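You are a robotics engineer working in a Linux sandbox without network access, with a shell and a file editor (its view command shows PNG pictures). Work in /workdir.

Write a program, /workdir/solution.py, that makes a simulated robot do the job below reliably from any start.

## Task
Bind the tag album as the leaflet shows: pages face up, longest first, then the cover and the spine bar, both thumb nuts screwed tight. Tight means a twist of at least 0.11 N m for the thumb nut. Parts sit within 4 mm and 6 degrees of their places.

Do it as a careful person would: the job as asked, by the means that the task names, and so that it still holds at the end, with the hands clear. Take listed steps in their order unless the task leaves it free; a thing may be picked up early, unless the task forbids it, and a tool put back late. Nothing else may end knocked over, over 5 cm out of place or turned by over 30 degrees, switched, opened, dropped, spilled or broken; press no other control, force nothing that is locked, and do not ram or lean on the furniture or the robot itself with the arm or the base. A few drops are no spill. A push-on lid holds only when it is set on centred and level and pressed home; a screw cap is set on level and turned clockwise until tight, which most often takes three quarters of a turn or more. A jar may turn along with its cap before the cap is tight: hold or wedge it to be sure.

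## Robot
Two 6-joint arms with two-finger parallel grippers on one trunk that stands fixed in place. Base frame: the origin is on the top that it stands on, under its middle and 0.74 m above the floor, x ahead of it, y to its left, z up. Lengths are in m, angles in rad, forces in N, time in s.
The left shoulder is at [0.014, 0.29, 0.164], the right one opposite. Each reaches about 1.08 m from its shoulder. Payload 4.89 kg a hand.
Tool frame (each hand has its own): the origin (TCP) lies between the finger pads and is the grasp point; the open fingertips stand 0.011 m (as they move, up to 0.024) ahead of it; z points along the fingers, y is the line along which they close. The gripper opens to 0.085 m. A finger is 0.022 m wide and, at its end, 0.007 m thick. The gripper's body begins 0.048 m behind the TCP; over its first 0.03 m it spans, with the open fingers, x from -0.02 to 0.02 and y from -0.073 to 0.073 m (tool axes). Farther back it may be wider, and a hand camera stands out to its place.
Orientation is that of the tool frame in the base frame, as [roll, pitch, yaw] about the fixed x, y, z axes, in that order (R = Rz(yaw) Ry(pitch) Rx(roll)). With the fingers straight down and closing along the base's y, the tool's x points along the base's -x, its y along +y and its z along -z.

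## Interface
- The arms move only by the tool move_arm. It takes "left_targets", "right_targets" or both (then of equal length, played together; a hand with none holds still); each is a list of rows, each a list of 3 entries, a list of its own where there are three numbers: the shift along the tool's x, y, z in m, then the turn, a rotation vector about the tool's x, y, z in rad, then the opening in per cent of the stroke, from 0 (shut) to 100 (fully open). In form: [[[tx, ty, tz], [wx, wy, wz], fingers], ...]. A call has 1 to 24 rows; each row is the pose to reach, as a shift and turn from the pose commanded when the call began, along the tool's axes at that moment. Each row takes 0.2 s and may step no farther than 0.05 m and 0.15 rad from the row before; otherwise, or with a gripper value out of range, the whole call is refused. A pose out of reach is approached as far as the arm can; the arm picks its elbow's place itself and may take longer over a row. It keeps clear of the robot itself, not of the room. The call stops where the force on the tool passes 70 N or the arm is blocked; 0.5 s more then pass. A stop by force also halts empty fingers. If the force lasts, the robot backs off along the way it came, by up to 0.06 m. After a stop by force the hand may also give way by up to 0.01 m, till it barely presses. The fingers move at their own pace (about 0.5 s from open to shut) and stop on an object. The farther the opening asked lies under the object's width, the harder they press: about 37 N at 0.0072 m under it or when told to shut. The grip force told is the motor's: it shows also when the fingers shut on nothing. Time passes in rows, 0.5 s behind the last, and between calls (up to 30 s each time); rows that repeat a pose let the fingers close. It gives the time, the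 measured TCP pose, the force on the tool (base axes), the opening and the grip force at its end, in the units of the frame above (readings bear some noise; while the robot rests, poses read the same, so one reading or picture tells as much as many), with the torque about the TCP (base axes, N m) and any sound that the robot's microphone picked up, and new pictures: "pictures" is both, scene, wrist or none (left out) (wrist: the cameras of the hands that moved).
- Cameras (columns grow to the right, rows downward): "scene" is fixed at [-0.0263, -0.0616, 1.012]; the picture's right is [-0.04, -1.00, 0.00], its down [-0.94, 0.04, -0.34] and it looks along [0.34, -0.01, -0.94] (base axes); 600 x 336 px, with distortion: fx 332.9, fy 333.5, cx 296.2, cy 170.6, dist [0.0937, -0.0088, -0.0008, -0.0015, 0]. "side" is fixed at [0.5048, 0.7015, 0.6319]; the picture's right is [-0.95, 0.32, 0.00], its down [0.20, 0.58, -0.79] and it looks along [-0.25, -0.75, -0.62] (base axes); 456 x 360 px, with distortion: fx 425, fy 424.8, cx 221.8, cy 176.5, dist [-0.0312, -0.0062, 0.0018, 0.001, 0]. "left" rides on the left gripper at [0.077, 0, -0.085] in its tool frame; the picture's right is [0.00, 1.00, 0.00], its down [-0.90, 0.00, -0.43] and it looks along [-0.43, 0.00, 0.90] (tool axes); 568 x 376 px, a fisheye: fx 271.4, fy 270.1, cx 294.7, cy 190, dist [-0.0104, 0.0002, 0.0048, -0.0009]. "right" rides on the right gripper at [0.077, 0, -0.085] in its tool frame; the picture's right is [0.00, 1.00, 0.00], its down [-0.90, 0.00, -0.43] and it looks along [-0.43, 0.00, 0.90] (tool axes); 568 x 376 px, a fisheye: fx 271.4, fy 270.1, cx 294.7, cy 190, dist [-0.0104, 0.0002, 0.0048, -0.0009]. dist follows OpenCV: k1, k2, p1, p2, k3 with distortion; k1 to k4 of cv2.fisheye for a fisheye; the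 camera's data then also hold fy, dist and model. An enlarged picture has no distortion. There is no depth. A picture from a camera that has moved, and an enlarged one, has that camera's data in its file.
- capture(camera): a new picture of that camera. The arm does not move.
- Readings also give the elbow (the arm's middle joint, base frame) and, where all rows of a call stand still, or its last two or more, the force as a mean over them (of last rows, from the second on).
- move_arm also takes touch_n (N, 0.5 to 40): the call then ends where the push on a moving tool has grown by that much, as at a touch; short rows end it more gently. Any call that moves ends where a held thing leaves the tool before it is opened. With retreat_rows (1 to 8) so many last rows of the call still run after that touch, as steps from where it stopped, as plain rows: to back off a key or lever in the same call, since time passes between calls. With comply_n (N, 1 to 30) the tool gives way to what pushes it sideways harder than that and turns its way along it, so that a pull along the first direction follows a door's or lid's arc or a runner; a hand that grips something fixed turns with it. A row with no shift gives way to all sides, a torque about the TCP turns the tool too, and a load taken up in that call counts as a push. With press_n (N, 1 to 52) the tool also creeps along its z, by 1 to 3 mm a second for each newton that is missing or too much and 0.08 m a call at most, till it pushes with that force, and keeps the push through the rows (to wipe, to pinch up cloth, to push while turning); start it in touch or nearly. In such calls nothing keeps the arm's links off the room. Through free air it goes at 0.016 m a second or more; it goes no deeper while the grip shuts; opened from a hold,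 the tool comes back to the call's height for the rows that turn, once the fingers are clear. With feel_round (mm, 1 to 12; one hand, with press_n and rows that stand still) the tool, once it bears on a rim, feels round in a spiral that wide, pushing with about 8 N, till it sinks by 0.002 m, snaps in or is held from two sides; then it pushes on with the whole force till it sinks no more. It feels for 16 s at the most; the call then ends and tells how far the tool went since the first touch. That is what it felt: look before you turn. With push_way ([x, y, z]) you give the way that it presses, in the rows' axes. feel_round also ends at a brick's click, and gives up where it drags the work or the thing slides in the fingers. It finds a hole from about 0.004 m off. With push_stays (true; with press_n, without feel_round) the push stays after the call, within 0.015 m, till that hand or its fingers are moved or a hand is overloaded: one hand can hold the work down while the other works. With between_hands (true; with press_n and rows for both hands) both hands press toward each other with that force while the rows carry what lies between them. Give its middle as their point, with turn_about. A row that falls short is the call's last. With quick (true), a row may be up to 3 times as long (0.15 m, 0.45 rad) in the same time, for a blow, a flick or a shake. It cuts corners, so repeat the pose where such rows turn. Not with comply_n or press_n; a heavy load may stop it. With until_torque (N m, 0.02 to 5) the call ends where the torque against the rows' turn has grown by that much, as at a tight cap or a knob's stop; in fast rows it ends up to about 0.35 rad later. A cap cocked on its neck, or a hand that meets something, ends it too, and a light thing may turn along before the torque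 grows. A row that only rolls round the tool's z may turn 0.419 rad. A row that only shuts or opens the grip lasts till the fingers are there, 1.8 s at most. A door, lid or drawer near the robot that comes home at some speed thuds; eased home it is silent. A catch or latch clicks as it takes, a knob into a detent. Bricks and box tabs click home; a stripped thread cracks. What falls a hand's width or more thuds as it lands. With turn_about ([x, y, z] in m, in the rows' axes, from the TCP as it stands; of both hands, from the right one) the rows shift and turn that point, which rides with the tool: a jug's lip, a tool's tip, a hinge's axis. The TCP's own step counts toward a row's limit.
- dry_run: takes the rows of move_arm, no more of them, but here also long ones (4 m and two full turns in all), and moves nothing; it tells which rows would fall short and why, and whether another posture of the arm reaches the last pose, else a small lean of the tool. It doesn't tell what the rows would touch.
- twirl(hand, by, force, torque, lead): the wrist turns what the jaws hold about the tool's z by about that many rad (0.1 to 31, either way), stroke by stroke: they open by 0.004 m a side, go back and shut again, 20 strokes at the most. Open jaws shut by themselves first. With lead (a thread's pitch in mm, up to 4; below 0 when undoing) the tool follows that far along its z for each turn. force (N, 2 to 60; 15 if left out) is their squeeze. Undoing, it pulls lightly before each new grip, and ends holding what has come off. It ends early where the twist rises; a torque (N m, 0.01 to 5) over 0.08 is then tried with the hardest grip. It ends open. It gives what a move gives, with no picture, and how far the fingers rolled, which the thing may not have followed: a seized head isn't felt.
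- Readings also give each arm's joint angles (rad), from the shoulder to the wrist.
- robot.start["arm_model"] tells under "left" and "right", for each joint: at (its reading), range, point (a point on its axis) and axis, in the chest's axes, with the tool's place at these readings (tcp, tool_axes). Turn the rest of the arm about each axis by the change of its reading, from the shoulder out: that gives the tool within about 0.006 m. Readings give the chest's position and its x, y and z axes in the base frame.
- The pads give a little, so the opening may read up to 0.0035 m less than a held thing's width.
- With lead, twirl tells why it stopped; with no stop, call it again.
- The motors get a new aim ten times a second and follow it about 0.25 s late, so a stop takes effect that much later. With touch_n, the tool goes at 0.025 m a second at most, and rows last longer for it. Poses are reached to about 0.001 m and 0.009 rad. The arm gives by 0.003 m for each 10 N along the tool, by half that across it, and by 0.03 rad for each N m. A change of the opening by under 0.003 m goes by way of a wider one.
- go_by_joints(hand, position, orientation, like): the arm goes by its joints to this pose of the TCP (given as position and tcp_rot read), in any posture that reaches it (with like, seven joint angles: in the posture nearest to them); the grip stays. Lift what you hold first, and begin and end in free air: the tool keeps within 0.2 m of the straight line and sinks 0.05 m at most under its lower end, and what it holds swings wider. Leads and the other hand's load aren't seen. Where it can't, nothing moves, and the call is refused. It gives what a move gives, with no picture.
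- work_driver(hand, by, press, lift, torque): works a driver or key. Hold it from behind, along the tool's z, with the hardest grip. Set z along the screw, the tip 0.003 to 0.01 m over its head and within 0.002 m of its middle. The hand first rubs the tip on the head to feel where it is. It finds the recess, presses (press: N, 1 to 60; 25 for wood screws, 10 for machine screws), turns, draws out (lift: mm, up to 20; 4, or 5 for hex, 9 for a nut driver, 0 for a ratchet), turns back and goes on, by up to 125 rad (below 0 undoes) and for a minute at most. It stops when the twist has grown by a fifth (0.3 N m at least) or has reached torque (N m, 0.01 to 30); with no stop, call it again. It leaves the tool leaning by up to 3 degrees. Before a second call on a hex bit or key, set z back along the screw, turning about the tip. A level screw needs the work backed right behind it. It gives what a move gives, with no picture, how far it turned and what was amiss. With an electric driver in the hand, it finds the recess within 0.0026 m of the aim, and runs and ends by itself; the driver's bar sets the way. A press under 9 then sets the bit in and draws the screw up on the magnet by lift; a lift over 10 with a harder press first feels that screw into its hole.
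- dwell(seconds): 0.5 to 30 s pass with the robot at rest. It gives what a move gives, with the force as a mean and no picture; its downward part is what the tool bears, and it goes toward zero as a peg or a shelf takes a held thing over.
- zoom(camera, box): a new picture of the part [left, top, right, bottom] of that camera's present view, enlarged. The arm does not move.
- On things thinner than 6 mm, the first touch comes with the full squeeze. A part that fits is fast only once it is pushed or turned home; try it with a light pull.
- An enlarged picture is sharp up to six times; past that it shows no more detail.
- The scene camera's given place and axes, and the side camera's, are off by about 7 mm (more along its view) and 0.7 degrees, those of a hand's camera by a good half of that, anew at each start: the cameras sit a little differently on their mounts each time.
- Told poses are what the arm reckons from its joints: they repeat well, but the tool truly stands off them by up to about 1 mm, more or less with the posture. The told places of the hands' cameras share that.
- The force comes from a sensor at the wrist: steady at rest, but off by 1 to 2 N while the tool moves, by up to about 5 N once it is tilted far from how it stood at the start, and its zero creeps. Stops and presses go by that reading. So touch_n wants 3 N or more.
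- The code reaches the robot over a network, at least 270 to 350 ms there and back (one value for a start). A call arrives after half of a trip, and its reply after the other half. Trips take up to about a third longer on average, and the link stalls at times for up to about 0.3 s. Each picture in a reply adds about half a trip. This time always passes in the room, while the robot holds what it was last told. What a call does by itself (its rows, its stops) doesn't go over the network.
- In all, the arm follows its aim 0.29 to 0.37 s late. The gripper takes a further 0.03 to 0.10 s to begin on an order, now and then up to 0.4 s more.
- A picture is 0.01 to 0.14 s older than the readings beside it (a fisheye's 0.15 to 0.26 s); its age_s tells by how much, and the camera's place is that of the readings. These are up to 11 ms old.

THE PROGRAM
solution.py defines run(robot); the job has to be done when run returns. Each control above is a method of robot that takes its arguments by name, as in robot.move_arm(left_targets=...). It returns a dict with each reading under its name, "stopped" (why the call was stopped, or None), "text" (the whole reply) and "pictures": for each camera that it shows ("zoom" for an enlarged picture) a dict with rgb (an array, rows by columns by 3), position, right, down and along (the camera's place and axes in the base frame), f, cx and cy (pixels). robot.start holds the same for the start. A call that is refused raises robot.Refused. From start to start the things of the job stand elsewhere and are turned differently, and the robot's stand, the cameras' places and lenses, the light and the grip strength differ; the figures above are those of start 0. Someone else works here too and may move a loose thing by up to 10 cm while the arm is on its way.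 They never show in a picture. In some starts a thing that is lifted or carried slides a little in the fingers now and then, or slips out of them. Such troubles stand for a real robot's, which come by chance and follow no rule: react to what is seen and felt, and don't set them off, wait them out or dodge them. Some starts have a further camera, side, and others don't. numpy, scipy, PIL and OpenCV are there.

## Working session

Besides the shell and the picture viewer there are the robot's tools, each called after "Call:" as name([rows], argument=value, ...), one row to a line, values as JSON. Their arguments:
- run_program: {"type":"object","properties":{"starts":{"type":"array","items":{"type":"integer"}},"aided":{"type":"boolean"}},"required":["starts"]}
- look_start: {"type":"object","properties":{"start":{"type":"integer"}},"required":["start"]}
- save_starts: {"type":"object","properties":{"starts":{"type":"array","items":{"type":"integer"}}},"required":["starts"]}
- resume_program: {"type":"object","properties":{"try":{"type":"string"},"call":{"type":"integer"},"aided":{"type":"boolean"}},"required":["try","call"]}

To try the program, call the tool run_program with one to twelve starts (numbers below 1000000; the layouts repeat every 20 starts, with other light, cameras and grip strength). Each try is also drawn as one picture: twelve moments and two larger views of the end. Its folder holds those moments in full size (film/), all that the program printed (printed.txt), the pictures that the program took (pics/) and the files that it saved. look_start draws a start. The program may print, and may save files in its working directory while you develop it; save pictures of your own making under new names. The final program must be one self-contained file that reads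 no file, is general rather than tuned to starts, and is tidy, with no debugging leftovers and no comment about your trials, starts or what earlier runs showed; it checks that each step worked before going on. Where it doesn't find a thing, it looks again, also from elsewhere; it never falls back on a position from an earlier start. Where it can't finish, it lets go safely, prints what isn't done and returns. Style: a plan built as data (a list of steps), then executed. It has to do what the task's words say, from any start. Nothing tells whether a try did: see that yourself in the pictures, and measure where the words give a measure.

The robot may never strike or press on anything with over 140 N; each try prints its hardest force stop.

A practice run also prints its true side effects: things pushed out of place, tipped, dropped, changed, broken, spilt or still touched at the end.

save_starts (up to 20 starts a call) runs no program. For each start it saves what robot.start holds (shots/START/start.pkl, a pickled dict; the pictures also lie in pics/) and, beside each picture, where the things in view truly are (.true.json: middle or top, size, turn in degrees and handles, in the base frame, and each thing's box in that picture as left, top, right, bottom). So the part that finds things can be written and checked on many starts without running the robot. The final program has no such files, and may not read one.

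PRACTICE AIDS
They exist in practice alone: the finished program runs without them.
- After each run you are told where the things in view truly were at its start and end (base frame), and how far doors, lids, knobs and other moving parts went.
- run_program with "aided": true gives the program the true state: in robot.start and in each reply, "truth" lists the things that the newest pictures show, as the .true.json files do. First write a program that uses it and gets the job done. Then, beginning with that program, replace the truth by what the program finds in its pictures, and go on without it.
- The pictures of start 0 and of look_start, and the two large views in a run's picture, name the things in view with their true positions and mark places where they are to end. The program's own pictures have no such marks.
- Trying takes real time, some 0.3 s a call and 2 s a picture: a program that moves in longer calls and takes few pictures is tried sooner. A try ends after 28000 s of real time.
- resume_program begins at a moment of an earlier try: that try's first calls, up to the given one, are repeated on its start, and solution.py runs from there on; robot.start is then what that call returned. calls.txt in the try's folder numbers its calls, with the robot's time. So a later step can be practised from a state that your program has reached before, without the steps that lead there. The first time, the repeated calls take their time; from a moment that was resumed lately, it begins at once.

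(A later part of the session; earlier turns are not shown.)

```bash
cd /workdir && ls -la . dev keep && cat build.sh && wc -l dev/*.py && cat dev/p1_geometry.py
```

```text
.:
total 136
drwxr-xr-x  8 agent agent  4096 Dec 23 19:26 .
drwxr-xr-x 22 root  root   4096 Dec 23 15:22 ..
-rwxr-xr-x  1 agent agent   253 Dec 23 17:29 build.sh
drwxr-xr-x  2 agent agent  4096 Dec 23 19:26 dev
drwxr-xr-x  2 agent agent  4096 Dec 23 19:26 keep
drwxr-xr-x  2 agent agent  4096 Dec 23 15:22 pics
drwxr-xr-x 19 agent agent  4096 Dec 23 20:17 runs
drwxr-xr-x 22 agent agent  4096 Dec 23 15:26 shots
-rw-r--r--  1 agent agent 65943 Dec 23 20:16 solution.py
drwxr-xr-x  3 agent agent  4096 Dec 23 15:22 start0
-rw-r--r--  1 agent agent 30220 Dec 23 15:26 truth.txt

dev:
total 120
drwxr-xr-x 2 agent agent  4096 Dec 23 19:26 .
drwxr-xr-x 8 agent agent  4096 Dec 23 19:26 ..
-rw-r--r-- 1 agent agent  3218 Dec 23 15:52 base.py
-rw-r--r-- 1 agent agent  1101 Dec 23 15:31 cam.py
-rw-r--r-- 1 agent agent  6444 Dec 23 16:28 collect.py
-rw-r--r-- 1 agent agent  3744 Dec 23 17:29 debug.py
-rw-r--r-- 1 agent agent   991 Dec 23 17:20 lab.py
-rw-r--r-- 1 agent agent   378 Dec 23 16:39 logs.py
-rw-r--r-- 1 agent agent   776 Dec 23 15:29 mont.py
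-rw-r--r-- 1 agent agent  8784 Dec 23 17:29 p1_geometry.py
-rw-r--r-- 1 agent agent  5404 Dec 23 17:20 p2a_fit.py
-rw-r--r-- 1 agent agent 10751 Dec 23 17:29 p2b_parts.py
-rw-r--r-- 1 agent agent  8012 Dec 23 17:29 p3_hand.py
-rw-r--r-- 1 agent agent 13011 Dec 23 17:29 p4_bench.py
-rw-r--r-- 1 agent agent 18696 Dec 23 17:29 p5_job.py
-rw-r--r-- 1 agent agent  1285 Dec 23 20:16 x_torque.py

keep:
total 76
drwxr-xr-x 2 agent agent  4096 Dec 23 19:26 .
drwxr-xr-x 8 agent agent  4096 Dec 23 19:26 ..
-rw-r--r-- 1 agent agent 68402 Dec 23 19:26 draft1.py
#!/bin/bash
# build.sh [extra files]: joins the parts into solution.py
cd /workdir; cat dev/p1_geometry.py dev/p2a_fit.py dev/p2b_parts.py dev/p3_hand.py dev/p4_bench.py dev/p5_job.py "$@" > solution.py
python3 -c "import solution" && wc -l solution.py
   59 dev/base.py
   20 dev/cam.py
  100 dev/collect.py
   75 dev/debug.py
   15 dev/lab.py
   11 dev/logs.py
   16 dev/mont.py
  225 dev/p1_geometry.py
  108 dev/p2a_fit.py
  228 dev/p2b_parts.py
  188 dev/p3_hand.py
  257 dev/p4_bench.py
  400 dev/p5_job.py
   31 dev/x_torque.py
 1733 total
"""Binds the tag album: the pages longest first, the cover, the spine bar and two thumb nuts.

One hand does the work while the other waits high above it. The working hand's camera is first
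calibrated on a page. Every part is then measured by fitting a model of its edges to enlarged
pictures: where it lies, again in the fingers, and once more where it has been put.
"""
from dataclasses import dataclass
from functools import cached_property

import cv2
import numpy as np
from scipy.optimize import least_squares
from scipy.spatial.transform import Rotation

MM = 0.001
UP = np.array([0.0, 0.0, 1.0])


# ---------------------------------------------------------------- geometry

def unit(vector):
    return vector / np.linalg.norm(vector, axis=-1, keepdims=True)


def turn(rotvec):
    return Rotation.from_rotvec(rotvec).as_matrix()


def rotvec(matrix):
    return Rotation.from_matrix(matrix).as_rotvec()


def swing(start, end):
    """The shortest rotation that takes one unit vector to another."""
    axis = np.cross(start, end)
    size = np.linalg.norm(axis)
    if size < 1e-9:
        return np.eye(3) if start @ end > 0 else turn([np.pi, 0, 0])
    return turn(axis / size * np.arctan2(size, start @ end))


def way(heading):
    return np.array([np.cos(heading), np.sin(heading), 0.0])


def heading_of(vector):
    return float(np.arctan2(vector[1], vector[0]))


def fingers_down(heading, lean=0.0):
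    """Tool axes with the fingers down and the camera's side toward the heading, raised by the lean."""
    x = way(heading)
    return np.column_stack([x, np.cross(-UP, x), -UP]) @ turn([0, lean, 0])


@dataclass
class Pose:
    p: np.ndarray
    R: np.ndarray

    def __matmul__(self, other):
        return Pose(self.at(other.p), self.R @ other.R)

    def at(self, points):
        return np.asarray(points, float) @ self.R.T + self.p

    def inverse(self):
        return Pose(-self.R.T @ self.p, self.R.T)

    def shifted(self, shift):
        return Pose(self.p + shift, self.R)

    def at_height(self, z):
        return Pose(np.array([self.p[0], self.p[1], z]), self.R)

    def backed_off(self, distance):
        return self.shifted(-distance * self.R[:, 2])

    def nudged(self, change):
        """Shifted and turned along its own axes by a six-vector."""
        return self @ Pose(np.asarray(change[:3], float), turn(change[3:]))

    @property
    def tilt(self):
        return float(np.arccos(np.clip(self.R[2, 2], -1, 1)))

    @property
    def heading(self):
        return heading_of(self.R[:, 0])


def level(position, heading):
    return Pose(np.array(position, float), turn(UP * heading))


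ORIGIN = level([0, 0, 0], 0)
TURNED_ROUND = level([0, 0, 0], np.pi)


def between(start, end, step):
    """Poses along the straight line from start to end, no more than a row's step apart."""
    span = start.inverse() @ end
    change = np.r_[span.p, rotvec(span.R)]
    count = int(max(np.linalg.norm(change[:3]) / step, np.linalg.norm(change[3:]) / 0.141)) + 1
    return [start.nudged(change * share) for share in np.linspace(0, 1, count + 1)[1:]]


def tip_depth(opening):
    """How far the fingertips stand ahead of the TCP at this opening."""
    return float(np.sqrt(0.0572 ** 2 - (opening / 2 - 0.0053) ** 2) - 0.033)


# ---------------------------------------------------------------- pictures

def tint(rgb):
    """A colour without its brightness."""
    grey = np.mean(rgb, axis=-1, keepdims=True)
    return (rgb - grey) / (grey + 20)


def convex_patches(channel, levels, least_area):
    """The hulls of all nearly convex patches that stand above any of the levels."""
    for threshold in levels:
        contours, _ = cv2.findContours((channel > threshold).astype(np.uint8), cv2.RETR_CCOMP, cv2.CHAIN_APPROX_SIMPLE)
        for contour in contours:
            area = -cv2.contourArea(contour, oriented=True)
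            if area > least_area:
                hull = cv2.convexHull(contour)
                if len(hull) >= 4 and area > 0.7 * cv2.contourArea(hull):
                    yield hull


class View:
    """A hand camera's picture; `error` is how the camera truly sits against its told pose."""

    def __init__(self, picture, error, tool, opening):
        self.data, self.tool, self.opening = picture, tool, opening
        self.rgb = picture["rgb"]
        axes = np.column_stack([picture[key] for key in ("right", "down", "along")])
        self.told = Pose(np.array(picture["position"], float), turn(rotvec(axes)))
        self.camera = self.told @ error
        self.focal = np.array([picture["f"], picture.get("fy", picture["f"])])
        self.middle = np.array([picture["cx"], picture["cy"]])

    def project(self, points, camera=None):
        local = (camera or self.camera).inverse().at(points)
        flat = local[..., :2]
        if self.data.get("model") == "fisheye":
            radius = np.linalg.norm(flat, axis=-1, keepdims=True) + 1e-12
            angle = np.arctan2(radius, local[..., 2:])
            bend = 1 + sum(k * angle ** (2 * n + 2) for n, k in enumerate(self.data["dist"]))
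            flat = flat / radius * angle * bend
        else:
            flat = flat / np.maximum(local[..., 2:], 1e-3)
        return flat * self.focal + self.middle

    def rays(self, pixels):
        """Lines of sight through pixels of an enlarged picture."""
        flat = (pixels - self.middle) / self.focal
        return unit(np.concatenate([flat, np.ones_like(flat[..., :1])], axis=-1)) @ self.camera.R.T

    def on_plane(self, ray, z):
        return self.camera.p + ray * (z - self.camera.p[2]) / ray[2]

    def holds(self, pixels):
        return np.all((pixels >= 2) & (pixels < np.array(self.rgb.shape[1::-1]) - 3), axis=-1)

    def shows(self, points):
        """Which points lie within the picture and not behind a finger."""
        back = self.tool.inverse()
        eye = back.at(self.camera.p)
        sight = back.at(points) - eye
        enters, leaves = ((eye[0] - x) / np.maximum(-sight[..., 0], 1e-6) for x in (0.012, -0.012))
        past_tips = (tip_depth(self.opening) - eye[2]) / np.maximum(sight[..., 2], 1e-6)
        last = np.minimum(np.minimum(leaves, past_tips), 1)
        hidden = (last > enters) & (np.abs(eye[1] + last * sight[..., 1]) > self.opening / 2 + MM)
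        return self.holds(self.project(points)) & ~hidden

    def sample(self, image, points):
        """An image's values where a grid of points shows."""
        return cv2.remap(image, self.project(points).astype(np.float32), None, cv2.INTER_LINEAR)

    @cached_property
    def smooth(self):
        return cv2.GaussianBlur(self.rgb.astype(np.float32), (0, 0), 1.0)

    @cached_property
    def slopes(self):
        """Colour gradients along the columns and the rows, against the brightness around."""
        grey = self.smooth.mean(axis=2, keepdims=True)
        image = (2 * self.smooth - grey) / (cv2.GaussianBlur(grey, (0, 0), 15)[..., None] + 20)
        return [cv2.Sobel(image, -1, dx, 1 - dx, scale=1 / 8) for dx in (1, 0)]

    @cached_property
    def faint(self):
        """The edge strength that hardly stands out from the grain."""
        return 0.015 + 3 * float(np.median(np.linalg.norm(self.slopes[0], axis=-1)))

    @cached_property
    def quads(self):
        """The corners of all four-sided patches of some colour or brightness."""
        logs = np.log(self.smooth + 12)
        red, green, blue = np.moveaxis(logs, -1, 0)
        found = {}
        for channel in (logs.min(axis=2) / 2, logs.max(axis=2) / 1.5, red - green, green - blue, red - blue):
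            for signed in (channel, -channel):
                for hull in convex_patches(signed, np.arange(signed.min(), signed.max(), 0.05), 400):
                    quad = cv2.approxPolyN(hull, 4).reshape(-1, 2).astype(np.float32)
                    if cv2.contourArea(hull) > 0.93 * cv2.contourArea(quad) and self.holds(quad).all():
                        found[np.round(np.sort(quad, axis=0) / 3).tobytes()] = quad.astype(float)
        return list(found.values())

    @cached_property
    def brass(self):
        """The golden patches, each as its line of sight and the angles that it spans."""
        red, green, blue = np.moveaxis(np.log(self.smooth + 6), -1, 0)
        found = {}
        for hull in convex_patches((green - blue) * (red > green), np.arange(0.3, 1.3, 0.07), 12):
            rays = self.rays(hull[:, 0])
            axes = swing(UP, unit(rays.mean(axis=0)))
            local = rays @ axes
            middle, size, _ = cv2.minAreaRect((local[:, :2] / local[:, 2:]).astype(np.float32))
            key = np.round(np.array(cv2.boundingRect(hull)) / 2).tobytes()
            found[key] = (axes @ unit(np.r_[middle, 1]), min(size), max(size))
        return list(found.values())
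```

```bash
cd /workdir && cat dev/p2a_fit.py dev/p2b_parts.py
```

```text
# ---------------------------------------------------------------- edge models and their fit

def circle(radius, z, y=0.0, sides=24):
    angles = np.arange(sides) * 2 * np.pi / sides
    return np.column_stack([radius * np.cos(angles), y + radius * np.sin(angles), np.full(sides, z)])


def rectangle(low, high, width, z):
    return np.array([[high, -width / 2, z], [high, width / 2, z], [low, width / 2, z], [low, -width / 2, z]])


def segments(starts, spans, one_face, other_face):
    """Edge samples as rows of (point, tangent, normal of one face, normal of the other)."""
    samples = []
    for start, span, one, other in zip(*np.broadcast_arrays(starts, spans, one_face, other_face)):
        count = int(np.linalg.norm(span) / (1.5 * MM)) + 1
        samples += [[start + span * (k + 0.5) / count, unit(span), one, other] for k in range(count)]
    return np.array(samples)


def drawn(ring, face=UP):
    """A closed line that shows whenever its face does."""
    return segments(ring, np.roll(ring, -1, axis=0) - ring, face, np.zeros(3))


def solid(*rings):
    """The edges of a body given by its sections from the bottom up; clockwise ones make a hole."""
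    rings = np.array(rings)
    along, up = np.roll(rings, -1, axis=1) - rings, np.diff(rings, axis=0)
    walls = unit(np.cross(along[:-1], up))
    faces = [-UP, *walls, UP]
    edges = [segments(rings[k], along[k], faces[k], faces[k + 1]) for k in range(len(rings))]
    edges += [segments(rings[k], up[k], walls[k], np.roll(walls[k], 1, axis=0)) for k in range(len(walls))]
    return np.concatenate(edges)


def match_edges(edges, pose, view, reach):
    """Pairs the samples that show with edges about `reach` near in the picture.

    Gives their points, how far off their edges lie (pixels), the normals, weights and the reach in pixels.
    """
    points = pose.at(edges[:, 0])
    facing = np.einsum("nfk,nk->nf", edges[:, 2:] @ pose.R.T, view.camera.p - points) > 0
    shown = (facing[:, 0] != facing[:, 1]) & view.shows(points)
    if not shown.any():
        return None
    edges, points = edges[shown], points[shown]
    pixels = view.project(points)
    tangents = unit(view.project(points + 0.1 * MM * edges[:, 1] @ pose.R.T) - pixels)
    normals = tangents[:, ::-1] * [1, -1]
    width = np.clip(reach * view.focal[0] / np.mean(view.camera.inverse().at(points)[:, 2]), 1.2, 40)
    offsets = np.arange(-np.ceil(2 * width) - 1, np.ceil(2 * width) + 2)
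    probes = (pixels[:, None] + offsets[:, None] * normals[:, None]).astype(np.float32)
    by_x, by_y = (cv2.remap(image, probes, None, cv2.INTER_LINEAR) for image in view.slopes)
    across, along = (np.linalg.norm(by_x * axis[:, :1, None] + by_y * axis[:, 1:, None], axis=-1)
                     for axis in (normals, tangents))
    strength = np.maximum(across - along, 0)
    before, middle, after = strength[:, :-2], strength[:, 1:-1], strength[:, 2:]
    peak = (middle > before) & (middle >= after)
    places = offsets[1:-1] + peak * 0.5 * (after - before) / np.maximum(2 * middle - before - after, 1e-9)
    worth = peak * middle ** 2 / (middle ** 2 + view.faint ** 2) * np.exp(-0.5 * (places / width) ** 2)
    best = np.arange(len(points)), np.argmax(worth * middle ** 0.25, axis=1)
    return edges[:, 0], places[best], normals, worth[best], width


@dataclass
class Match:
    """A pose with the share of its edges that the pictures bear out, and a score that also counts their number."""
    pose: Pose = None
    support: float = 0.0
    score: float = -np.inf


def judge(edges, views, pose, reach):
    matches = [match_edges(edges, pose, view, reach) for view in views]
    weights = np.concatenate([match[3] for match in matches if match] or [[]])
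    if len(weights) < 20:
        return Match()
    return Match(pose, float(weights.mean()), float(np.sum(weights - 0.5)))


def fit(edges, views, guess, reach, slack):
    """Lays the edges on those in the views; `slack` is the guess's doubt along and about its own axes."""
    pose = guess
    for span in np.r_[np.geomspace(reach, 0.3 * MM, 7), 0.3 * MM]:
        off = guess.inverse() @ pose
        rows, values = [np.diag(1 / np.array(slack))], [-np.r_[off.p, rotvec(off.R)] / slack]
        for view in views:
            match = match_edges(edges, pose, view, span)
            if match:
                points, gaps, normals, weights, width = match
                motions = np.concatenate([np.broadcast_to(np.eye(3), (len(points), 3, 3)),
                                          np.cross(np.eye(3), points[:, None])], axis=1)
                moved = view.project(pose.at(points[:, None] + 1e-5 * motions)) - view.project(pose.at(points))[:, None]
                gain = np.sqrt(weights) / (2 * width)
                rows.append(np.einsum("npk,nk->np", moved / 1e-5, normals) * gain[:, None])
                values.append(gaps * gain)
        pose = pose.nudged(np.linalg.lstsq(np.concatenate(rows), np.concatenate(values), rcond=None)[0])
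    return judge(edges, views, pose, 0.3 * MM)


def best_fit(edges, views, guesses, reach, slack, tries=6):
    """Fits the most promising guesses and gives the best outcome."""
    if len(guesses) > tries:
        guesses = sorted(guesses, key=lambda guess: -judge(edges, views, guess, reach / 2).score)[:tries]
    return max([fit(edges, views, guess, reach, slack) for guess in guesses], key=lambda m: m.score, default=Match())


# ---------------------------------------------------------------- the parts

WIDTH, THICKNESS = 0.056, 0.004       # of the pages, the cover and the bar
POSTS = (-0.018, 0.018)               # to either side of the album's middle line
POST_HEIGHT = 0.040
BACK_LENGTH, LIP = 0.170, 0.012       # LIP: from the holes to the spine end
LABELS = {"page": (-0.0821, -0.0219, 0.0402), "cover": (-0.0801, -0.0199, 0.0302)}     # from, to, width
NUT_RADIUS, NUT_HEIGHT = 0.009, 0.014
LOWEST, HIGHEST = -0.02, 0.10         # where a part at rest may seem to be
FREE = (0.02, 0.02, 0.02, 0.3, 0.3, 0.3)
FLAT = (0.02, 0.02, 0.02, 0.002, 0.002, 0.3)
ROUND = (0.01, 0.01, 0.01, 0.4, 0.4, 0.001)
TURNED_OVER = Pose(-THICKNESS * UP, turn([np.pi, 0, 0]))


def face_points(low, high, z):
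    return np.array([[x, y, z] for x in np.linspace(low, high, int((high - low) / 0.005) + 2)
                     for y in np.linspace(-WIDTH / 2, WIDTH / 2, 13)])


@dataclass(eq=False)
class Plate:
    """A page, the cover or the bar. Its origin is on top between the holes; x points to the spine end."""
    kind: str
    length: float
    lip: float = LIP
    colour: np.ndarray = None
    pose: Pose = None
    home: Pose = None

    def __str__(self):
        return f"the {self.length / MM:.0f} mm page" if self.kind == "page" else f"the {self.kind}"

    def corners(self, z=0.0):
        return rectangle(self.lip - self.length, self.lip, WIDTH, z)

    @property
    def centre(self):
        return np.array([self.lip - self.length / 2, 0, -THICKNESS / 2])

    @property
    def bulk(self):
        return face_points(self.lip - self.length, self.lip, -THICKNESS / 2)

    @property
    def edges(self):
        if self.kind not in LABELS:       # the bar's sides mirror what is near: only its top shows plainly
            return np.concatenate([drawn(self.corners())] + [drawn(circle(0.0033, 0, y)) for y in POSTS])
        body = solid(self.corners(-THICKNESS), self.corners())
        holes = [solid(circle(0.003, -THICKNESS, y)[::-1], circle(0.003, 0, y)[::-1]) for y in POSTS]
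        label = drawn(rectangle(*LABELS[self.kind], 0.45 * MM))
        return np.concatenate([body[body[:, 0, 0] > self.lip - self.length + 3 * MM], label, *holes])

    def colour_in(self, view, pose):
        """The tint between the holes and along the margins."""
        points = [[x, y, 0] for x in np.linspace(-0.018, 0.008, 9) for y in (-0.008, 0, 0.008)]
        points += [[x, y, 0] for x in np.linspace(-0.08, -0.02, 9) for y in (-0.024, 0.024)]
        points = pose.at(points)[None]
        tints = tint(view.sample(view.smooth, points))[view.shows(points)]
        return np.median(tints, axis=0) if len(tints) else np.full(3, np.inf)

    def length_in(self, view, pose):
        """How far it is to the first clear edge behind the label, or None if that does not show."""
        lengths = np.arange(0.097, BACK_LENGTH + 0.02, 0.1 * MM)
        z = -THICKNESS if pose.inverse().at(view.camera.p)[0] < self.lip - self.length else 0
        points = pose.at([[[self.lip - length, y, z] for y in np.linspace(-0.02, 0.02, 11)] for length in lengths])
        strength = np.linalg.norm([np.median(view.sample(slope, points), axis=1) for slope in view.slopes], axis=(0, 2))
        first = int(np.argmax((strength > 2 * view.faint) & (np.gradient(strength) > 0)))
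        end = first + int(np.argmax(strength[first:first + 40]))
        return float(lengths[end]) if end and view.shows(points[end]).all() else None


def post_edges(posts, bare):
    """The top stretch of these posts, in the axes of the back: its origin is between their feet."""
    edges = []
    for y in posts:
        tip = circle(1.5 * MM, POST_HEIGHT, y)
        shaft = solid(circle(2.5 * MM, POST_HEIGHT - bare, y), circle(2.5 * MM, POST_HEIGHT - MM, y), tip)
        edges += [shaft[shaft[:, 0, 2] > POST_HEIGHT - bare + 0.1 * MM], drawn(tip)]
    return np.concatenate(edges)


BACK_CORNERS = rectangle(LIP - BACK_LENGTH, LIP, WIDTH, 0.0)
BACK_EDGES = np.concatenate([drawn(BACK_CORNERS), post_edges(POSTS, POST_HEIGHT)])
NUT_TOP = circle(0.0059, NUT_HEIGHT / 2)
NUT_RINGS = [circle(NUT_RADIUS, -NUT_HEIGHT / 2), circle(NUT_RADIUS, NUT_HEIGHT / 2 - 0.0025), NUT_TOP]
NUT_EDGES = np.concatenate([solid(*NUT_RINGS), drawn(NUT_TOP), drawn(circle(0.003, -NUT_HEIGHT / 2), -UP)])


@dataclass(eq=False)
class Nut:
    """A thumb nut. Its origin is its middle; z points from its hole to its closed top."""
    pose: Pose
    bulk = np.concatenate(NUT_RINGS)


# ---------------------------------------------------------------- finding the parts

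def rectangle_poses(view, corners):
    """The poses, face to the camera, in which a rectangle would look like one of the view's quads."""
    poses = []
    middle = corners.mean(axis=0)
    for quad in view.quads:
        flat = (quad - view.middle) / view.focal
        if cv2.contourArea(flat.astype(np.float32), oriented=True) > 0:
            flat = flat[::-1]
        for first in range(4):
            _, turns, shifts, errors = cv2.solvePnPGeneric(
                corners - middle, np.roll(flat, first, axis=0), np.eye(3), None, flags=cv2.SOLVEPNP_IPPE)
            for spin, shift, error in zip(turns, shifts, errors.ravel()):
                if error * shift[2, 0] < 1.5 * MM:
                    pose = view.camera @ Pose(shift.ravel(), turn(spin.ravel())) @ level(-middle, 0)
                    if LOWEST < pose.at(middle)[2] < HIGHEST:
                        poses.append(pose)
    return poses


def clusters(items, place, distance):
    """Groups the items whose places lie close together."""
    groups = []
    for item in items:
        for group in groups:
            if np.linalg.norm(place(group[0]) - place(item)) < distance:
                group.append(item)
                break
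        else:
            groups.append([item])
    return groups


def merged(points, distance):
    return [np.median(group, axis=0) for group in clusters(points, np.array, distance)]


def labelled_plates(view):
    """The pages and the cover that lie face up and show whole, with their lengths and colours."""
    stubs = {kind: Plate(kind, BACK_LENGTH).edges for kind in LABELS}
    stubs = {kind: edges[edges[:, 0, 0] > -0.085] for kind, edges in stubs.items()}
    guesses = [(kind, pose) for kind, label in LABELS.items()
               for pose in rectangle_poses(view, rectangle(*label, 0)) if pose.tilt < 0.5]
    plates = []
    for group in clusters(guesses, lambda guess: view.project(guess[1].at([-0.051, 0, 0])), 20):
        matches = {kind: best_fit(edges, [view], [pose for own, pose in group if own == kind], 2 * MM, FREE, tries=3)
                   for kind, edges in stubs.items()}
        kind = max(matches, key=lambda name: matches[name].support)
        pose = matches[kind].pose
        if matches[kind].support > 0.78 and view.shows(pose.at(stubs[kind][:, 0])).all():
            plate = Plate(kind, 0.12, pose=pose)
            plate.colour = plate.colour_in(view, pose)
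            plate.length = plate.length_in(view, pose)
            if plate.length:
                plates.append(plate)
    return plates


def find_plate(plate, view, guess=None):
    """The plate's pose in a view, at the guess or else anywhere; None if it does not show."""
    edges = plate.edges

    def plausible(pose):
        if abs(unit(view.camera.p - pose.at(plate.centre)) @ pose.R[:, 2]) < 0.3:
            return False
        return plate.colour is None or np.linalg.norm(plate.colour_in(view, pose) - plate.colour) < 0.25

    outlines = rectangle_poses(view, plate.corners())
    guesses = outlines + [guess] * (guess is not None)
    if plate.kind in LABELS:
        guesses += [pose @ TURNED_OVER for pose in outlines]
        guesses += rectangle_poses(view, rectangle(*LABELS[plate.kind], 0))
    match = best_fit(edges, [view], list(filter(plausible, guesses)), 2 * MM, FREE, tries=10)
    if match.support > 0.72 and view.shows(match.pose.at(edges[:, 0])).mean() > 0.6 and plausible(match.pose):
        return match.pose
    return None


def find_back(views):
    """The bare back's pose, from a pair of brass patches as far apart as its posts; else None."""
    guesses = []
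    for view in views:
        spots = merged([view.on_plane(ray, 0.034) for ray, thin, _ in view.brass if thin < 0.05], 4 * MM)
        guesses += [level((one + other) / 2 - UP * POST_HEIGHT / 2, heading_of(np.cross(one - other, UP)))
                    for one in spots for other in spots if abs(np.linalg.norm(one - other) - np.ptp(POSTS)) < 3 * MM]
    guesses = [guess.nudged([0, 0, 0, 0, 0, spin]) for guess in guesses for spin in (-0.04, 0, 0.04)]
    match = best_fit(BACK_EDGES, views, guesses, 3 * MM, FLAT)
    return match.pose if match.support > 0.45 else None


def nut_spots(view):
    """Where golden patches of a nut's size and shape lie."""
    spots = []
    for ray, thin, long in view.brass:
        distance = 0.019 / np.sqrt(thin * long + 1e-9)
        z = view.camera.p[2] + distance * ray[2]
        if long < 1.6 * thin and LOWEST - 0.2 * distance < z < HIGHEST:
            spots.append(view.on_plane(ray, np.clip(z, NUT_HEIGHT / 2, 0.055)))
    return merged(spots, 0.025)


def fit_nut(views, guesses, reach):
    """The pose of a nut near one of the guesses, or None."""
    match = best_fit(NUT_EDGES, views, guesses, reach, ROUND, tries=len(guesses))
    if match.support < 0.68:
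        return None
    red, _, blue = views[-1].sample(views[-1].smooth, match.pose.at(0.7 * Nut.bulk)[None])[0].T
    return match.pose if np.median((blue + 6) / (red + 6)) < 0.5 else None


def find_nut(view, spot):
    """The pose of a nut that stands, leans, lies or is upside down at this spot, or None."""
    axes = [UP, -UP] + [turn(way(heading) * tilt) @ UP for tilt, count in ((0.6, 6), (np.pi / 2, 12), (2.5, 6))
                        for heading in np.arange(count) * 2 * np.pi / count]
    return fit_nut([view], [Pose(spot, swing(UP, axis)) for axis in axes], 2 * MM)


def camera_error(views, poses, keys):
    """How a camera truly sits, from one still thing's fitted poses in several views; and the misfit."""
    seen = [view.project(pose.at(keys)) for view, pose in zip(views, poses)]

    def misfit(values):
        error, points = ORIGIN.nudged(values[:6]), poses[0].nudged(values[6:]).at(keys)
        gaps = [(view.project(points, view.told @ error) - pixels).ravel() / view.focal[0] * 0.17
                for view, pixels in zip(views, seen)]
        return np.r_[np.concatenate(gaps) / (0.3 * MM), values[:3] / 0.006, values[3:6] / 0.01]

    result = least_squares(misfit, np.zeros(12), x_scale=MM)
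    return ORIGIN.nudged(result.x[:6]), 0.3 * MM * float(np.sqrt(np.mean(result.fun[:-6] ** 2)))
```

```bash
cd /workdir && cat dev/p3_hand.py
```

```text
# ---------------------------------------------------------------- the arms

STROKE = 0.085
WRIST_OFFSET = 0.133      # the wrist stands this far beside the arm's plane
ROLL_MARGIN = 0.3         # kept off the ends of the last joint's range
TRANSIT = 0.095           # a TCP height at which fingers and load clear the album


class Trouble(Exception):
    """A step did not work out."""


class Slipped(Trouble):
    """The part left the fingers."""


class Hand:
    """One arm with its gripper and camera. `aim` follows the pose that is commanded."""

    def __init__(self, robot, name, readings):
        self.robot, self.name, self.readings = robot, name, readings
        self.side = 1 if name == "left" else -1
        self.base = np.array(robot.start["arm_model"][name]["point"][0][:2])
        self.aim = self.pose
        self.opening = min(self.width, STROKE)
        self.holding = False
        self.camera_error = ORIGIN
        self.lens = None

    # readings

    def reading(self, key):
        return np.array(self.readings[f"{self.name}_{key}"], float)

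    @property
    def pose(self):
        return Pose(self.reading("position"), Rotation.from_euler("xyz", self.reading("tcp_rot")).as_matrix())

    @property
    def width(self):
        return float(self.reading("width"))

    def call(self, control, **arguments):
        try:
            reply = getattr(self.robot, control)(**arguments)
        except self.robot.Refused as refusal:
            raise Trouble(f"{control} was refused: {refusal}") from None
        self.readings.update(reply)
        return reply

    # paths

    def roll_and_lean(self, pose):
        """Splits the tool's axes into a heading, counted within the wrist's range, and a lean."""
        lean = swing(-UP, pose.R[:, 2])
        out = pose.p[:2] - 0.14 * pose.R[:2, 2] - self.base
        plane = heading_of(out) + self.side * np.arcsin(min(1, WRIST_OFFSET / np.linalg.norm(out)))
        return plane, (heading_of(lean.T @ pose.R[:, 0]) - plane) % (2 * np.pi), rotvec(lean)

    def can_roll_to(self, pose):
        return ROLL_MARGIN < self.roll_and_lean(pose)[1] < 2 * np.pi - ROLL_MARGIN

    def arc(self, start, end, step):
        """Poses round the arm's base from start to end, rolling the way that the wrist can."""
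        ends = []
        for pose in (start, end):
            plane, roll, lean = self.roll_and_lean(pose)
            out = pose.p[:2] - self.base
            ends.append(np.r_[np.linalg.norm(out), heading_of(out), pose.p[2], plane + roll, lean])
        span = ends[1] - ends[0]
        length = np.linalg.norm([span[0], span[1] * max(ends[0][0], ends[1][0]), span[2]])
        count = int(max(length / step, (abs(span[3]) + np.linalg.norm(span[4:])) / 0.14)) + 1
        poses = []
        for share in np.linspace(0, 1, count + 1)[1:]:
            radius, bearing, z, heading, *lean = ends[0] + share * span
            position = np.r_[self.base, z] + radius * way(bearing)
            poses.append(Pose(position, turn(lean) @ fingers_down(heading)))
        return poses

    def rows(self, poses):
        back = self.aim.inverse()
        fingers = float(np.clip(100 * self.opening / STROKE, 0, 100))
        return [[rel.p.tolist(), rotvec(rel.R).tolist(), fingers] for rel in (back @ pose for pose in poses)]

    def reaches(self, *stations):
        """Whether the arm can go up to the transit height and then through these poses."""
        if not all(self.can_roll_to(pose) for pose in stations):
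            return False
        start = self.aim.at_height(max(self.aim.p[2], TRANSIT))
        path = self.arc(start, stations[0], 0.04)
        path = [start] + path[::-(len(path) // 12 + 1)][::-1] + list(stations[1:])
        reply = self.robot.dry_run(**{f"{self.name}_targets": self.rows(path)})
        return "fall short" not in reply["text"]

    # motion

    def play(self, poses, **options):
        """Runs through the poses and tells why the arm stopped early, if it did."""
        for first in range(0, len(poses), 24):
            batch = poses[first:first + 24]
            went = np.linalg.norm(batch[-1].p - self.aim.p) > 2 * MM
            targets = {f"{self.name}_targets": self.rows(batch)}
            stopped = self.call("move_arm", **targets, pictures="none", **options)["stopped"]
            off = batch[-1].inverse() @ self.pose
            if stopped or np.linalg.norm(off.p) > 2.5 * MM:
                self.aim = self.pose
            else:
                self.aim = batch[-1].nudged(0.25 * went * np.r_[off.p, rotvec(off.R)])
            if self.holding and self.width < self.holding - 2.5 * MM:
                self.holding = False
                raise Slipped("the part slipped out of the fingers")
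            if stopped:
                return stopped
        return None

    def line(self, end, step=0.03, rest=0, **options):
        poses = between(self.aim, end, step)
        return self.play(poses + poses[-1:] * rest, **options)

    def arrived(self, end, stopped):
        if stopped or np.linalg.norm(self.pose.p - end.p) > 4 * MM:
            raise Trouble(f"the {self.name} hand did not get to {end.p.round(3)}: {stopped or 'out of reach'}")

    def move(self, end, **options):
        self.arrived(end, self.line(end, **options))

    def rise(self, z=TRANSIT):
        if self.pose.p[2] < z - 2 * MM:
            self.move(self.aim.at_height(z))

    def travel(self, end):
        """Goes up, over and down to a pose, and comes to rest there."""
        if np.linalg.norm((end.p - self.aim.p)[:2]) > 0.02 or np.linalg.norm(rotvec(self.aim.R.T @ end.R)) > 0.2:
            self.rise()
            over = end.at_height(max(end.p[2], TRANSIT))
        else:
            over = end
        path = self.arc(self.aim, over, 0.03 if self.holding else 0.04)
        self.arrived(over, self.play(path + path[-1:]))
        if over.p[2] > end.p[2]:
            self.move(end, rest=1)

    def set_fingers(self, opening):
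        self.opening = opening
        self.play([self.aim] * 3)

    def stand_by(self):
        """Goes to a place over its own side of the bench."""
        self.travel(Pose(np.array([0.36, 0.2 * self.side, 0.3]), fingers_down(np.pi)))

    def park(self):
        """Goes up so high that the other arm can work beneath it."""
        self.stand_by()
        self.travel(Pose(np.array([0.45, 0.2 * self.side, 0.55]), fingers_down(np.pi)))

    def twirl(self, angle, torque, pitch):
        """Screws in what is between the fingers and tells whether the twist rose."""
        reply = self.call("twirl", hand=self.name, by=angle, force=15, torque=torque, lead=pitch / MM)
        self.aim, self.opening = self.pose, self.width
        return bool(reply["stopped"])

    def twist(self):
        """The torque about the vertical, as a mean of a few readings."""
        return float(np.mean([self.call("dwell", seconds=0.5)[f"{self.name}_torque"][2] for _ in range(3)]))

    # camera

    def snapshot(self):
        reply = self.call("capture", camera=self.name)
        view = View(reply["pictures"][self.name], self.camera_error, self.pose, self.width)
        self.lens = self.lens or (view, self.pose.inverse() @ view.told)
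        return view

    def look(self, points, margin):
        """An enlarged picture of these points and of a margin round them."""
        if not self.lens:
            self.snapshot()
        whole, mount = self.lens
        corners = np.array([[x, y, 0] for x in (-margin, margin) for y in (-margin, margin)])
        region = (np.reshape(points, (-1, 1, 3)) + corners).reshape(-1, 3)
        pixels = whole.project(region, self.pose @ mount @ self.camera_error)
        size = np.array(whole.rgb.shape[1::-1])
        low = np.clip(pixels.min(axis=0), 0, size - 40)
        high = np.clip(pixels.max(axis=0), low + 40, size)
        reply = self.call("zoom", camera=self.name, box=[int(v) for v in np.r_[low, high]])
        return View(reply["pictures"]["zoom"], self.camera_error, self.pose, self.width)
```

```bash
cd /workdir && cat dev/p4_bench.py
```

```text
# ---------------------------------------------------------------- looking, gripping and carrying

SWEEPS = [[(0.32, y, 0.20) for y in (-0.20, -0.03, 0.14, 0.31)],      # where the TCP stands for a search
          [(0.28, y, 0.23) for y in (0.36, 0.22, 0.08, -0.06)] + [(0.40, y, 0.22) for y in (0.05, -0.12, -0.30)]]
LEAST_LEAN, MOST_LEAN = -0.43, 0.70     # beyond these the camera or the wrist comes too near the bench
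CARRY_FLOOR = 0.032                     # a load passes over the loose parts at this height
HOVER = 0.004                           # and waits this far over the posts


def hand_boxes(opening):
    """The hand as boxes in tool axes: x from, x to, |y| from, |y| to and the z of the front."""
    half = opening / 2
    return [(-0.012, 0.012, half - MM, half + 0.009, tip_depth(opening) - 0.004),
            (-0.020, 0.020, half, half + 0.030, -0.015),
            (-0.040, 0.040, 0, 0.073, -0.045),
            (0.040, 0.110, 0, 0.035, -0.055)]


class Bench:
    """What is known of the things on the bench, and the means to look at them and move them."""

    def __init__(self, robot):
        readings = dict(robot.start)
        self.hand, self.other = (Hand(robot, name, readings) for name in ("right", "left"))
        self.back = None
        self.plates = []          # in the order in which they are bound
        self.stacked = 0
        self.nuts = []            # loose ones, where they were last seen
        self.capped = set()       # the posts that bear a nut
        self.far_limit = 0.56     # the leaflet stands behind the parts
        self.load = self.held = None

    # room

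    def obstacles(self, but=None):
        """Points on all that the hand must not run into."""
        points = [[[self.far_limit + 0.5 * z, y, z] for y in np.arange(-0.5, 0.5, 0.02) for z in np.arange(0, 0.2, 0.02)]]
        if self.back:
            heights = np.arange(0, POST_HEIGHT + 0.006, 0.004)
            points += [self.back.at(face_points(LIP - BACK_LENGTH, LIP, 0))]
            points += [self.back.at(circle(NUT_RADIUS if y in self.capped else 0.003, z, y, 8))
                       for y in POSTS for z in heights]
        points += [thing.pose.at(thing.bulk) for thing in self.plates + self.nuts if thing is not but]
        return np.concatenate(points)

    def choose(self, options, opening, but=None, skip=0):
        """Of (cost, poses) options, the poses of the cheapest that is clear and in reach, or None."""
        points = self.obstacles(but)

        def cost(option):
            x, y, z = option[1][-1].inverse().at(points).T
            return option[0] + 10 * any(np.any((x > x0) & (x < x1) & (abs(y) > y0) & (abs(y) < y1) & (z < front))
                                        for x0, x1, y0, y1, front in hand_boxes(opening))

        ranked = [poses for _, poses in sorted(options, key=cost) if self.hand.can_roll_to(poses[-1])]
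        return next((poses for poses in (ranked[skip:] + ranked[:skip])[:60] if self.hand.reaches(*poses)), None)

    def roll_cost(self, pose):
        """Grows with the wrist's roll between this pose and the one over the album."""
        there = self.hand.roll_and_lean(self.over_album() if self.back else self.hand.aim)[1]
        return 0.05 * abs(self.hand.roll_and_lean(pose)[1] - there)

    def over_album(self):
        return Pose(self.back.at([-0.055, 0, 0]), fingers_down(self.back.heading)).at_height(TRANSIT)

    # looking

    def view_of(self, points, margin, heading, z=TRANSIT):
        """Goes over these points, with the camera as near that heading as may be, and looks."""
        middle = np.mean(points, axis=0)
        self.hand.opening = STROKE
        options = [(abs(spin) + 30 * aside, [Pose(middle - aside * way(heading + spin), fingers_down(heading + spin)).at_height(z)])
                   for aside in (0, 0.05, 0.1) for spin in np.arange(-5, 7) * np.pi / 6]
        poses = self.choose(options, STROKE)
        if not poses:
            raise Trouble(f"there is no view of {middle.round(2)}")
        self.hand.travel(poses[0])
        return self.hand.look(points, margin)

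    def sweep(self, stations):
        """Views that together cover the bench."""
        self.hand.opening = STROKE
        for x, y, z in stations:
            pose = Pose(np.array([x, y, z]), fingers_down(np.pi / 2))
            if self.hand.reaches(pose):
                self.hand.travel(pose)
                yield self.hand.look([[x - 0.29, y - 0.1, 0.01], [x + 0.22, y + 0.16, 0.01]], 0)

    def views_round(self, point):
        """Ever wider views: first round a point, then of the whole bench, then from other places."""
        yield self.view_of([point], 0.14, np.pi / 2, z=0.17)
        for stations in SWEEPS:
            yield from self.sweep(stations)

    def calibrate(self, plate):
        """Finds how the working hand's camera truly sits, by looking at one label from all round."""
        hand, label = self.hand, rectangle(*LABELS[plate.kind], 0.45 * MM)
        edges = plate.edges[plate.edges[:, 0, 0] < -0.012]
        middle = plate.pose.at(label.mean(axis=0))
        plane = hand.roll_and_lean(Pose(middle, fingers_down(0)))[0]
        views, poses = [], []
        for roll, height, lean in ((0.9, 0.13, 0), (0.9, 0.075, 0), (0.9, 0.08, 0.4), (2.5, 0.075, 0),
                                   (4.1, 0.075, 0), (4.1, 0.08, 0.4)):
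            hand.travel(Pose(middle + height * UP, fingers_down(plane + roll, lean)))
            view = hand.look(plate.pose.at(label), 0.03)
            guesses = [pose for pose in rectangle_poses(view, label) if pose.R[:, 0] @ plate.pose.R[:, 0] > 0.9]
            match = best_fit(edges, [view], guesses, 2 * MM, FREE)
            if match.support > 0.7:
                views.append(view)
                poses.append(match.pose)
        error, misfit = camera_error(views, poses, label) if len(views) >= 5 else (None, np.inf)
        if misfit > 0.5 * MM:
            raise Trouble("the views of the label do not agree")
        hand.camera_error = error

    def locate_plate(self, plate):
        """Measures a plate from close by, after a search if it is not where it was."""
        for _ in range(3):
            expected = plate.pose.at(plate.centre)
            heading = plate.pose.heading
            if plate.kind == "bar":
                heading = min((heading, heading + np.pi), key=lambda h: self.roll_cost(Pose(expected, fingers_down(h))))
            view = self.view_of(plate.pose.at(plate.corners()), 0.025, heading)
            pose = find_plate(plate, view, plate.pose)
            if pose and np.linalg.norm(pose.at(plate.centre) - expected) < 0.04:
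                plate.pose = pose
                return
            pose = pose or next(filter(None, (find_plate(plate, view) for view in self.views_round(expected))), None)
            if not pose:
                break
            plate.pose = pose
        raise Trouble(f"{plate} is not to be found")

    def is_loose(self, point):
        """Whether a nut there would be on the bench and not on a post."""
        x, y, _ = self.back.inverse().at(point)
        return point[0] < self.far_limit and min(np.hypot(x, y - post) for post in POSTS) > 0.004

    def nut_near(self, point):
        """Looks closely for a loose nut round a point; gives its pose and the view, or None."""
        view = self.view_of([point], 0.06, self.back.heading)
        for spot in sorted(filter(self.is_loose, nut_spots(view)), key=lambda s: np.linalg.norm(s - point))[:3]:
            view = self.hand.look([spot], 0.018)
            pose = find_nut(view, spot)
            if pose and self.is_loose(pose.p):
                return pose, view
        return None

    def locate_nut(self):
        """Finds a loose nut and puts it first in the list; gives the view that shows it."""
        def spots():
            if self.nuts:
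                last = self.nuts.pop(0).pose.p
                yield last
                yield from nut_spots(self.view_of([last], 0.14, np.pi / 2, z=0.17))
            for stations in SWEEPS:
                seen = [spot for view in self.sweep(stations) for spot in nut_spots(view) if self.is_loose(spot)]
                seen = sorted(clusters(seen, np.array, 0.025), key=len, reverse=True)
                self.nuts = [Nut(level(np.median(group, axis=0), 0)) for group in seen]
                while self.nuts:
                    yield self.nuts.pop(0).pose.p

        for spot in filter(self.is_loose, spots()):
            found = self.nut_near(spot)
            if found:
                self.nuts = [Nut(found[0])] + [nut for nut in self.nuts if np.linalg.norm(nut.pose.p - found[0].p) > 0.03]
                return found[1]
        raise Trouble("no loose nut is to be found")

    def view_album(self):
        """Looks at the spine end and follows the posts, for the back has some play in its brackets."""
        self.hand.opening = max(self.hand.opening, 0.065)
        self.hand.travel(self.over_album())
        view = self.hand.look(self.back.at([[0, 0, POST_HEIGHT], [-0.085, 0, THICKNESS * self.stacked]]), 0.035)
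        bare = [y for y in POSTS if y not in self.capped]
        if bare:
            guesses = [self.back @ level([x * MM, y * MM, 0], 0) for x in (-1.5, 0, 1.5) for y in (-1.5, 0, 1.5)]
            slack = (0.005, 0.005, 0.0001, 0.001, 0.001, 0.03 if len(bare) > 1 else 0.001)
            match = best_fit(post_edges(bare, 0.007), [view], guesses, 0.8 * MM, slack, tries=9)
            if match.support > 0.6:
                self.back = level(match.pose.p, match.pose.heading)
        return view

    # handling

    def grip(self, thing, grasp, width):
        """Feels its way down to the grasp, shuts the fingers and checks that they hold that width."""
        hand = self.hand
        hand.opening = width + 0.010
        hand.move(grasp.backed_off(0.02), step=0.015)
        if hand.line(grasp, step=0.004, touch_n=4):
            if (grasp.inverse() @ hand.pose).p[2] < -4.5 * MM:
                raise Trouble("something is in the fingers' way")
            hand.line(hand.aim.backed_off(MM))
        hand.set_fingers(width - 0.0065)
        if abs(hand.width - width) > 0.0035:
            raise Trouble("the fingers have not caught the part")
        hand.holding = hand.width
        self.load, self.held = thing, hand.pose.inverse() @ thing.pose

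    def let_go(self):
        hand = self.hand
        self.load.pose = hand.pose @ self.held
        self.load, hand.holding = None, False
        hand.set_fingers(min(hand.width + 0.010, STROKE))

    def carry(self, *stations):
        """Takes the load through these places, low over the bench and higher only near the album."""
        hand = self.hand
        tips = [[x, y * (hand.width / 2 + 0.008), tip_depth(hand.width)] for x in (-0.011, 0.011) for y in (-1, 1)]
        bulk = np.concatenate([self.held.at(self.load.bulk), tips])
        top = self.back.p[2] + POST_HEIGHT + (0.012 if self.capped else 0.005)

        def at_safe_height(pose):
            points = pose.at(bulk)
            x, y, _ = self.back.inverse().at(points).T
            gap = np.hypot(np.maximum(abs(x - LIP + BACK_LENGTH / 2) - BACK_LENGTH / 2, 0), np.maximum(abs(y) - WIDTH / 2, 0))
            floor = np.interp(gap.min(), [0.025, 0.065], [top, CARRY_FLOOR])
            return pose.shifted((floor - points[:, 2].min()) * UP)

        start = hand.aim.at_height(max(hand.aim.p[2] + 0.015, at_safe_height(hand.aim).p[2]))
        hand.move(start, step=0.015)
        path = [start]
        for station in stations:
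            path += [at_safe_height(pose) for pose in hand.arc(path[-1], station.at_height(path[-1].p[2]), 0.025)]
        rows = [pose for one, other in zip(path, path[1:]) for pose in between(one, other, 0.03)]
        hand.arrived(path[-1], hand.play(rows + rows[-1:]))

    def set_down(self, tool):
        """Carries the load over a place, lowers it there until it touches and lets go."""
        self.carry(tool)
        self.hand.line(tool.shifted(-0.012 * UP), step=0.004, touch_n=3)
        self.let_go()
        self.hand.move(self.hand.aim.backed_off(0.03))

    def put_back(self):
        """Lays the plate in hand on the supports that it came from."""
        plate, face = self.load, self.held
        if face.R[2, 2] > 0:
            face = face @ TURNED_OVER
        options = []
        for spin in (ORIGIN, level(2 * plate.centre * [1, 0, 0], np.pi)):
            tool = plate.home @ spin @ face.inverse()
            for pose in (tool, Pose(tool.p, fingers_down(tool.heading))):
                if pose.tilt > np.pi - 0.45:
                    options.append((len(options), [pose.at_height(TRANSIT), pose]))
        poses = self.choose(options, STROKE, but=plate)
        if not poses:
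            raise Trouble(f"the place of {plate} is out of reach")
        self.set_down(poses[-1])

    def change_hands(self):
        self.hand.park()
        self.hand, self.other = self.other, self.hand
        self.hand.stand_by()
```

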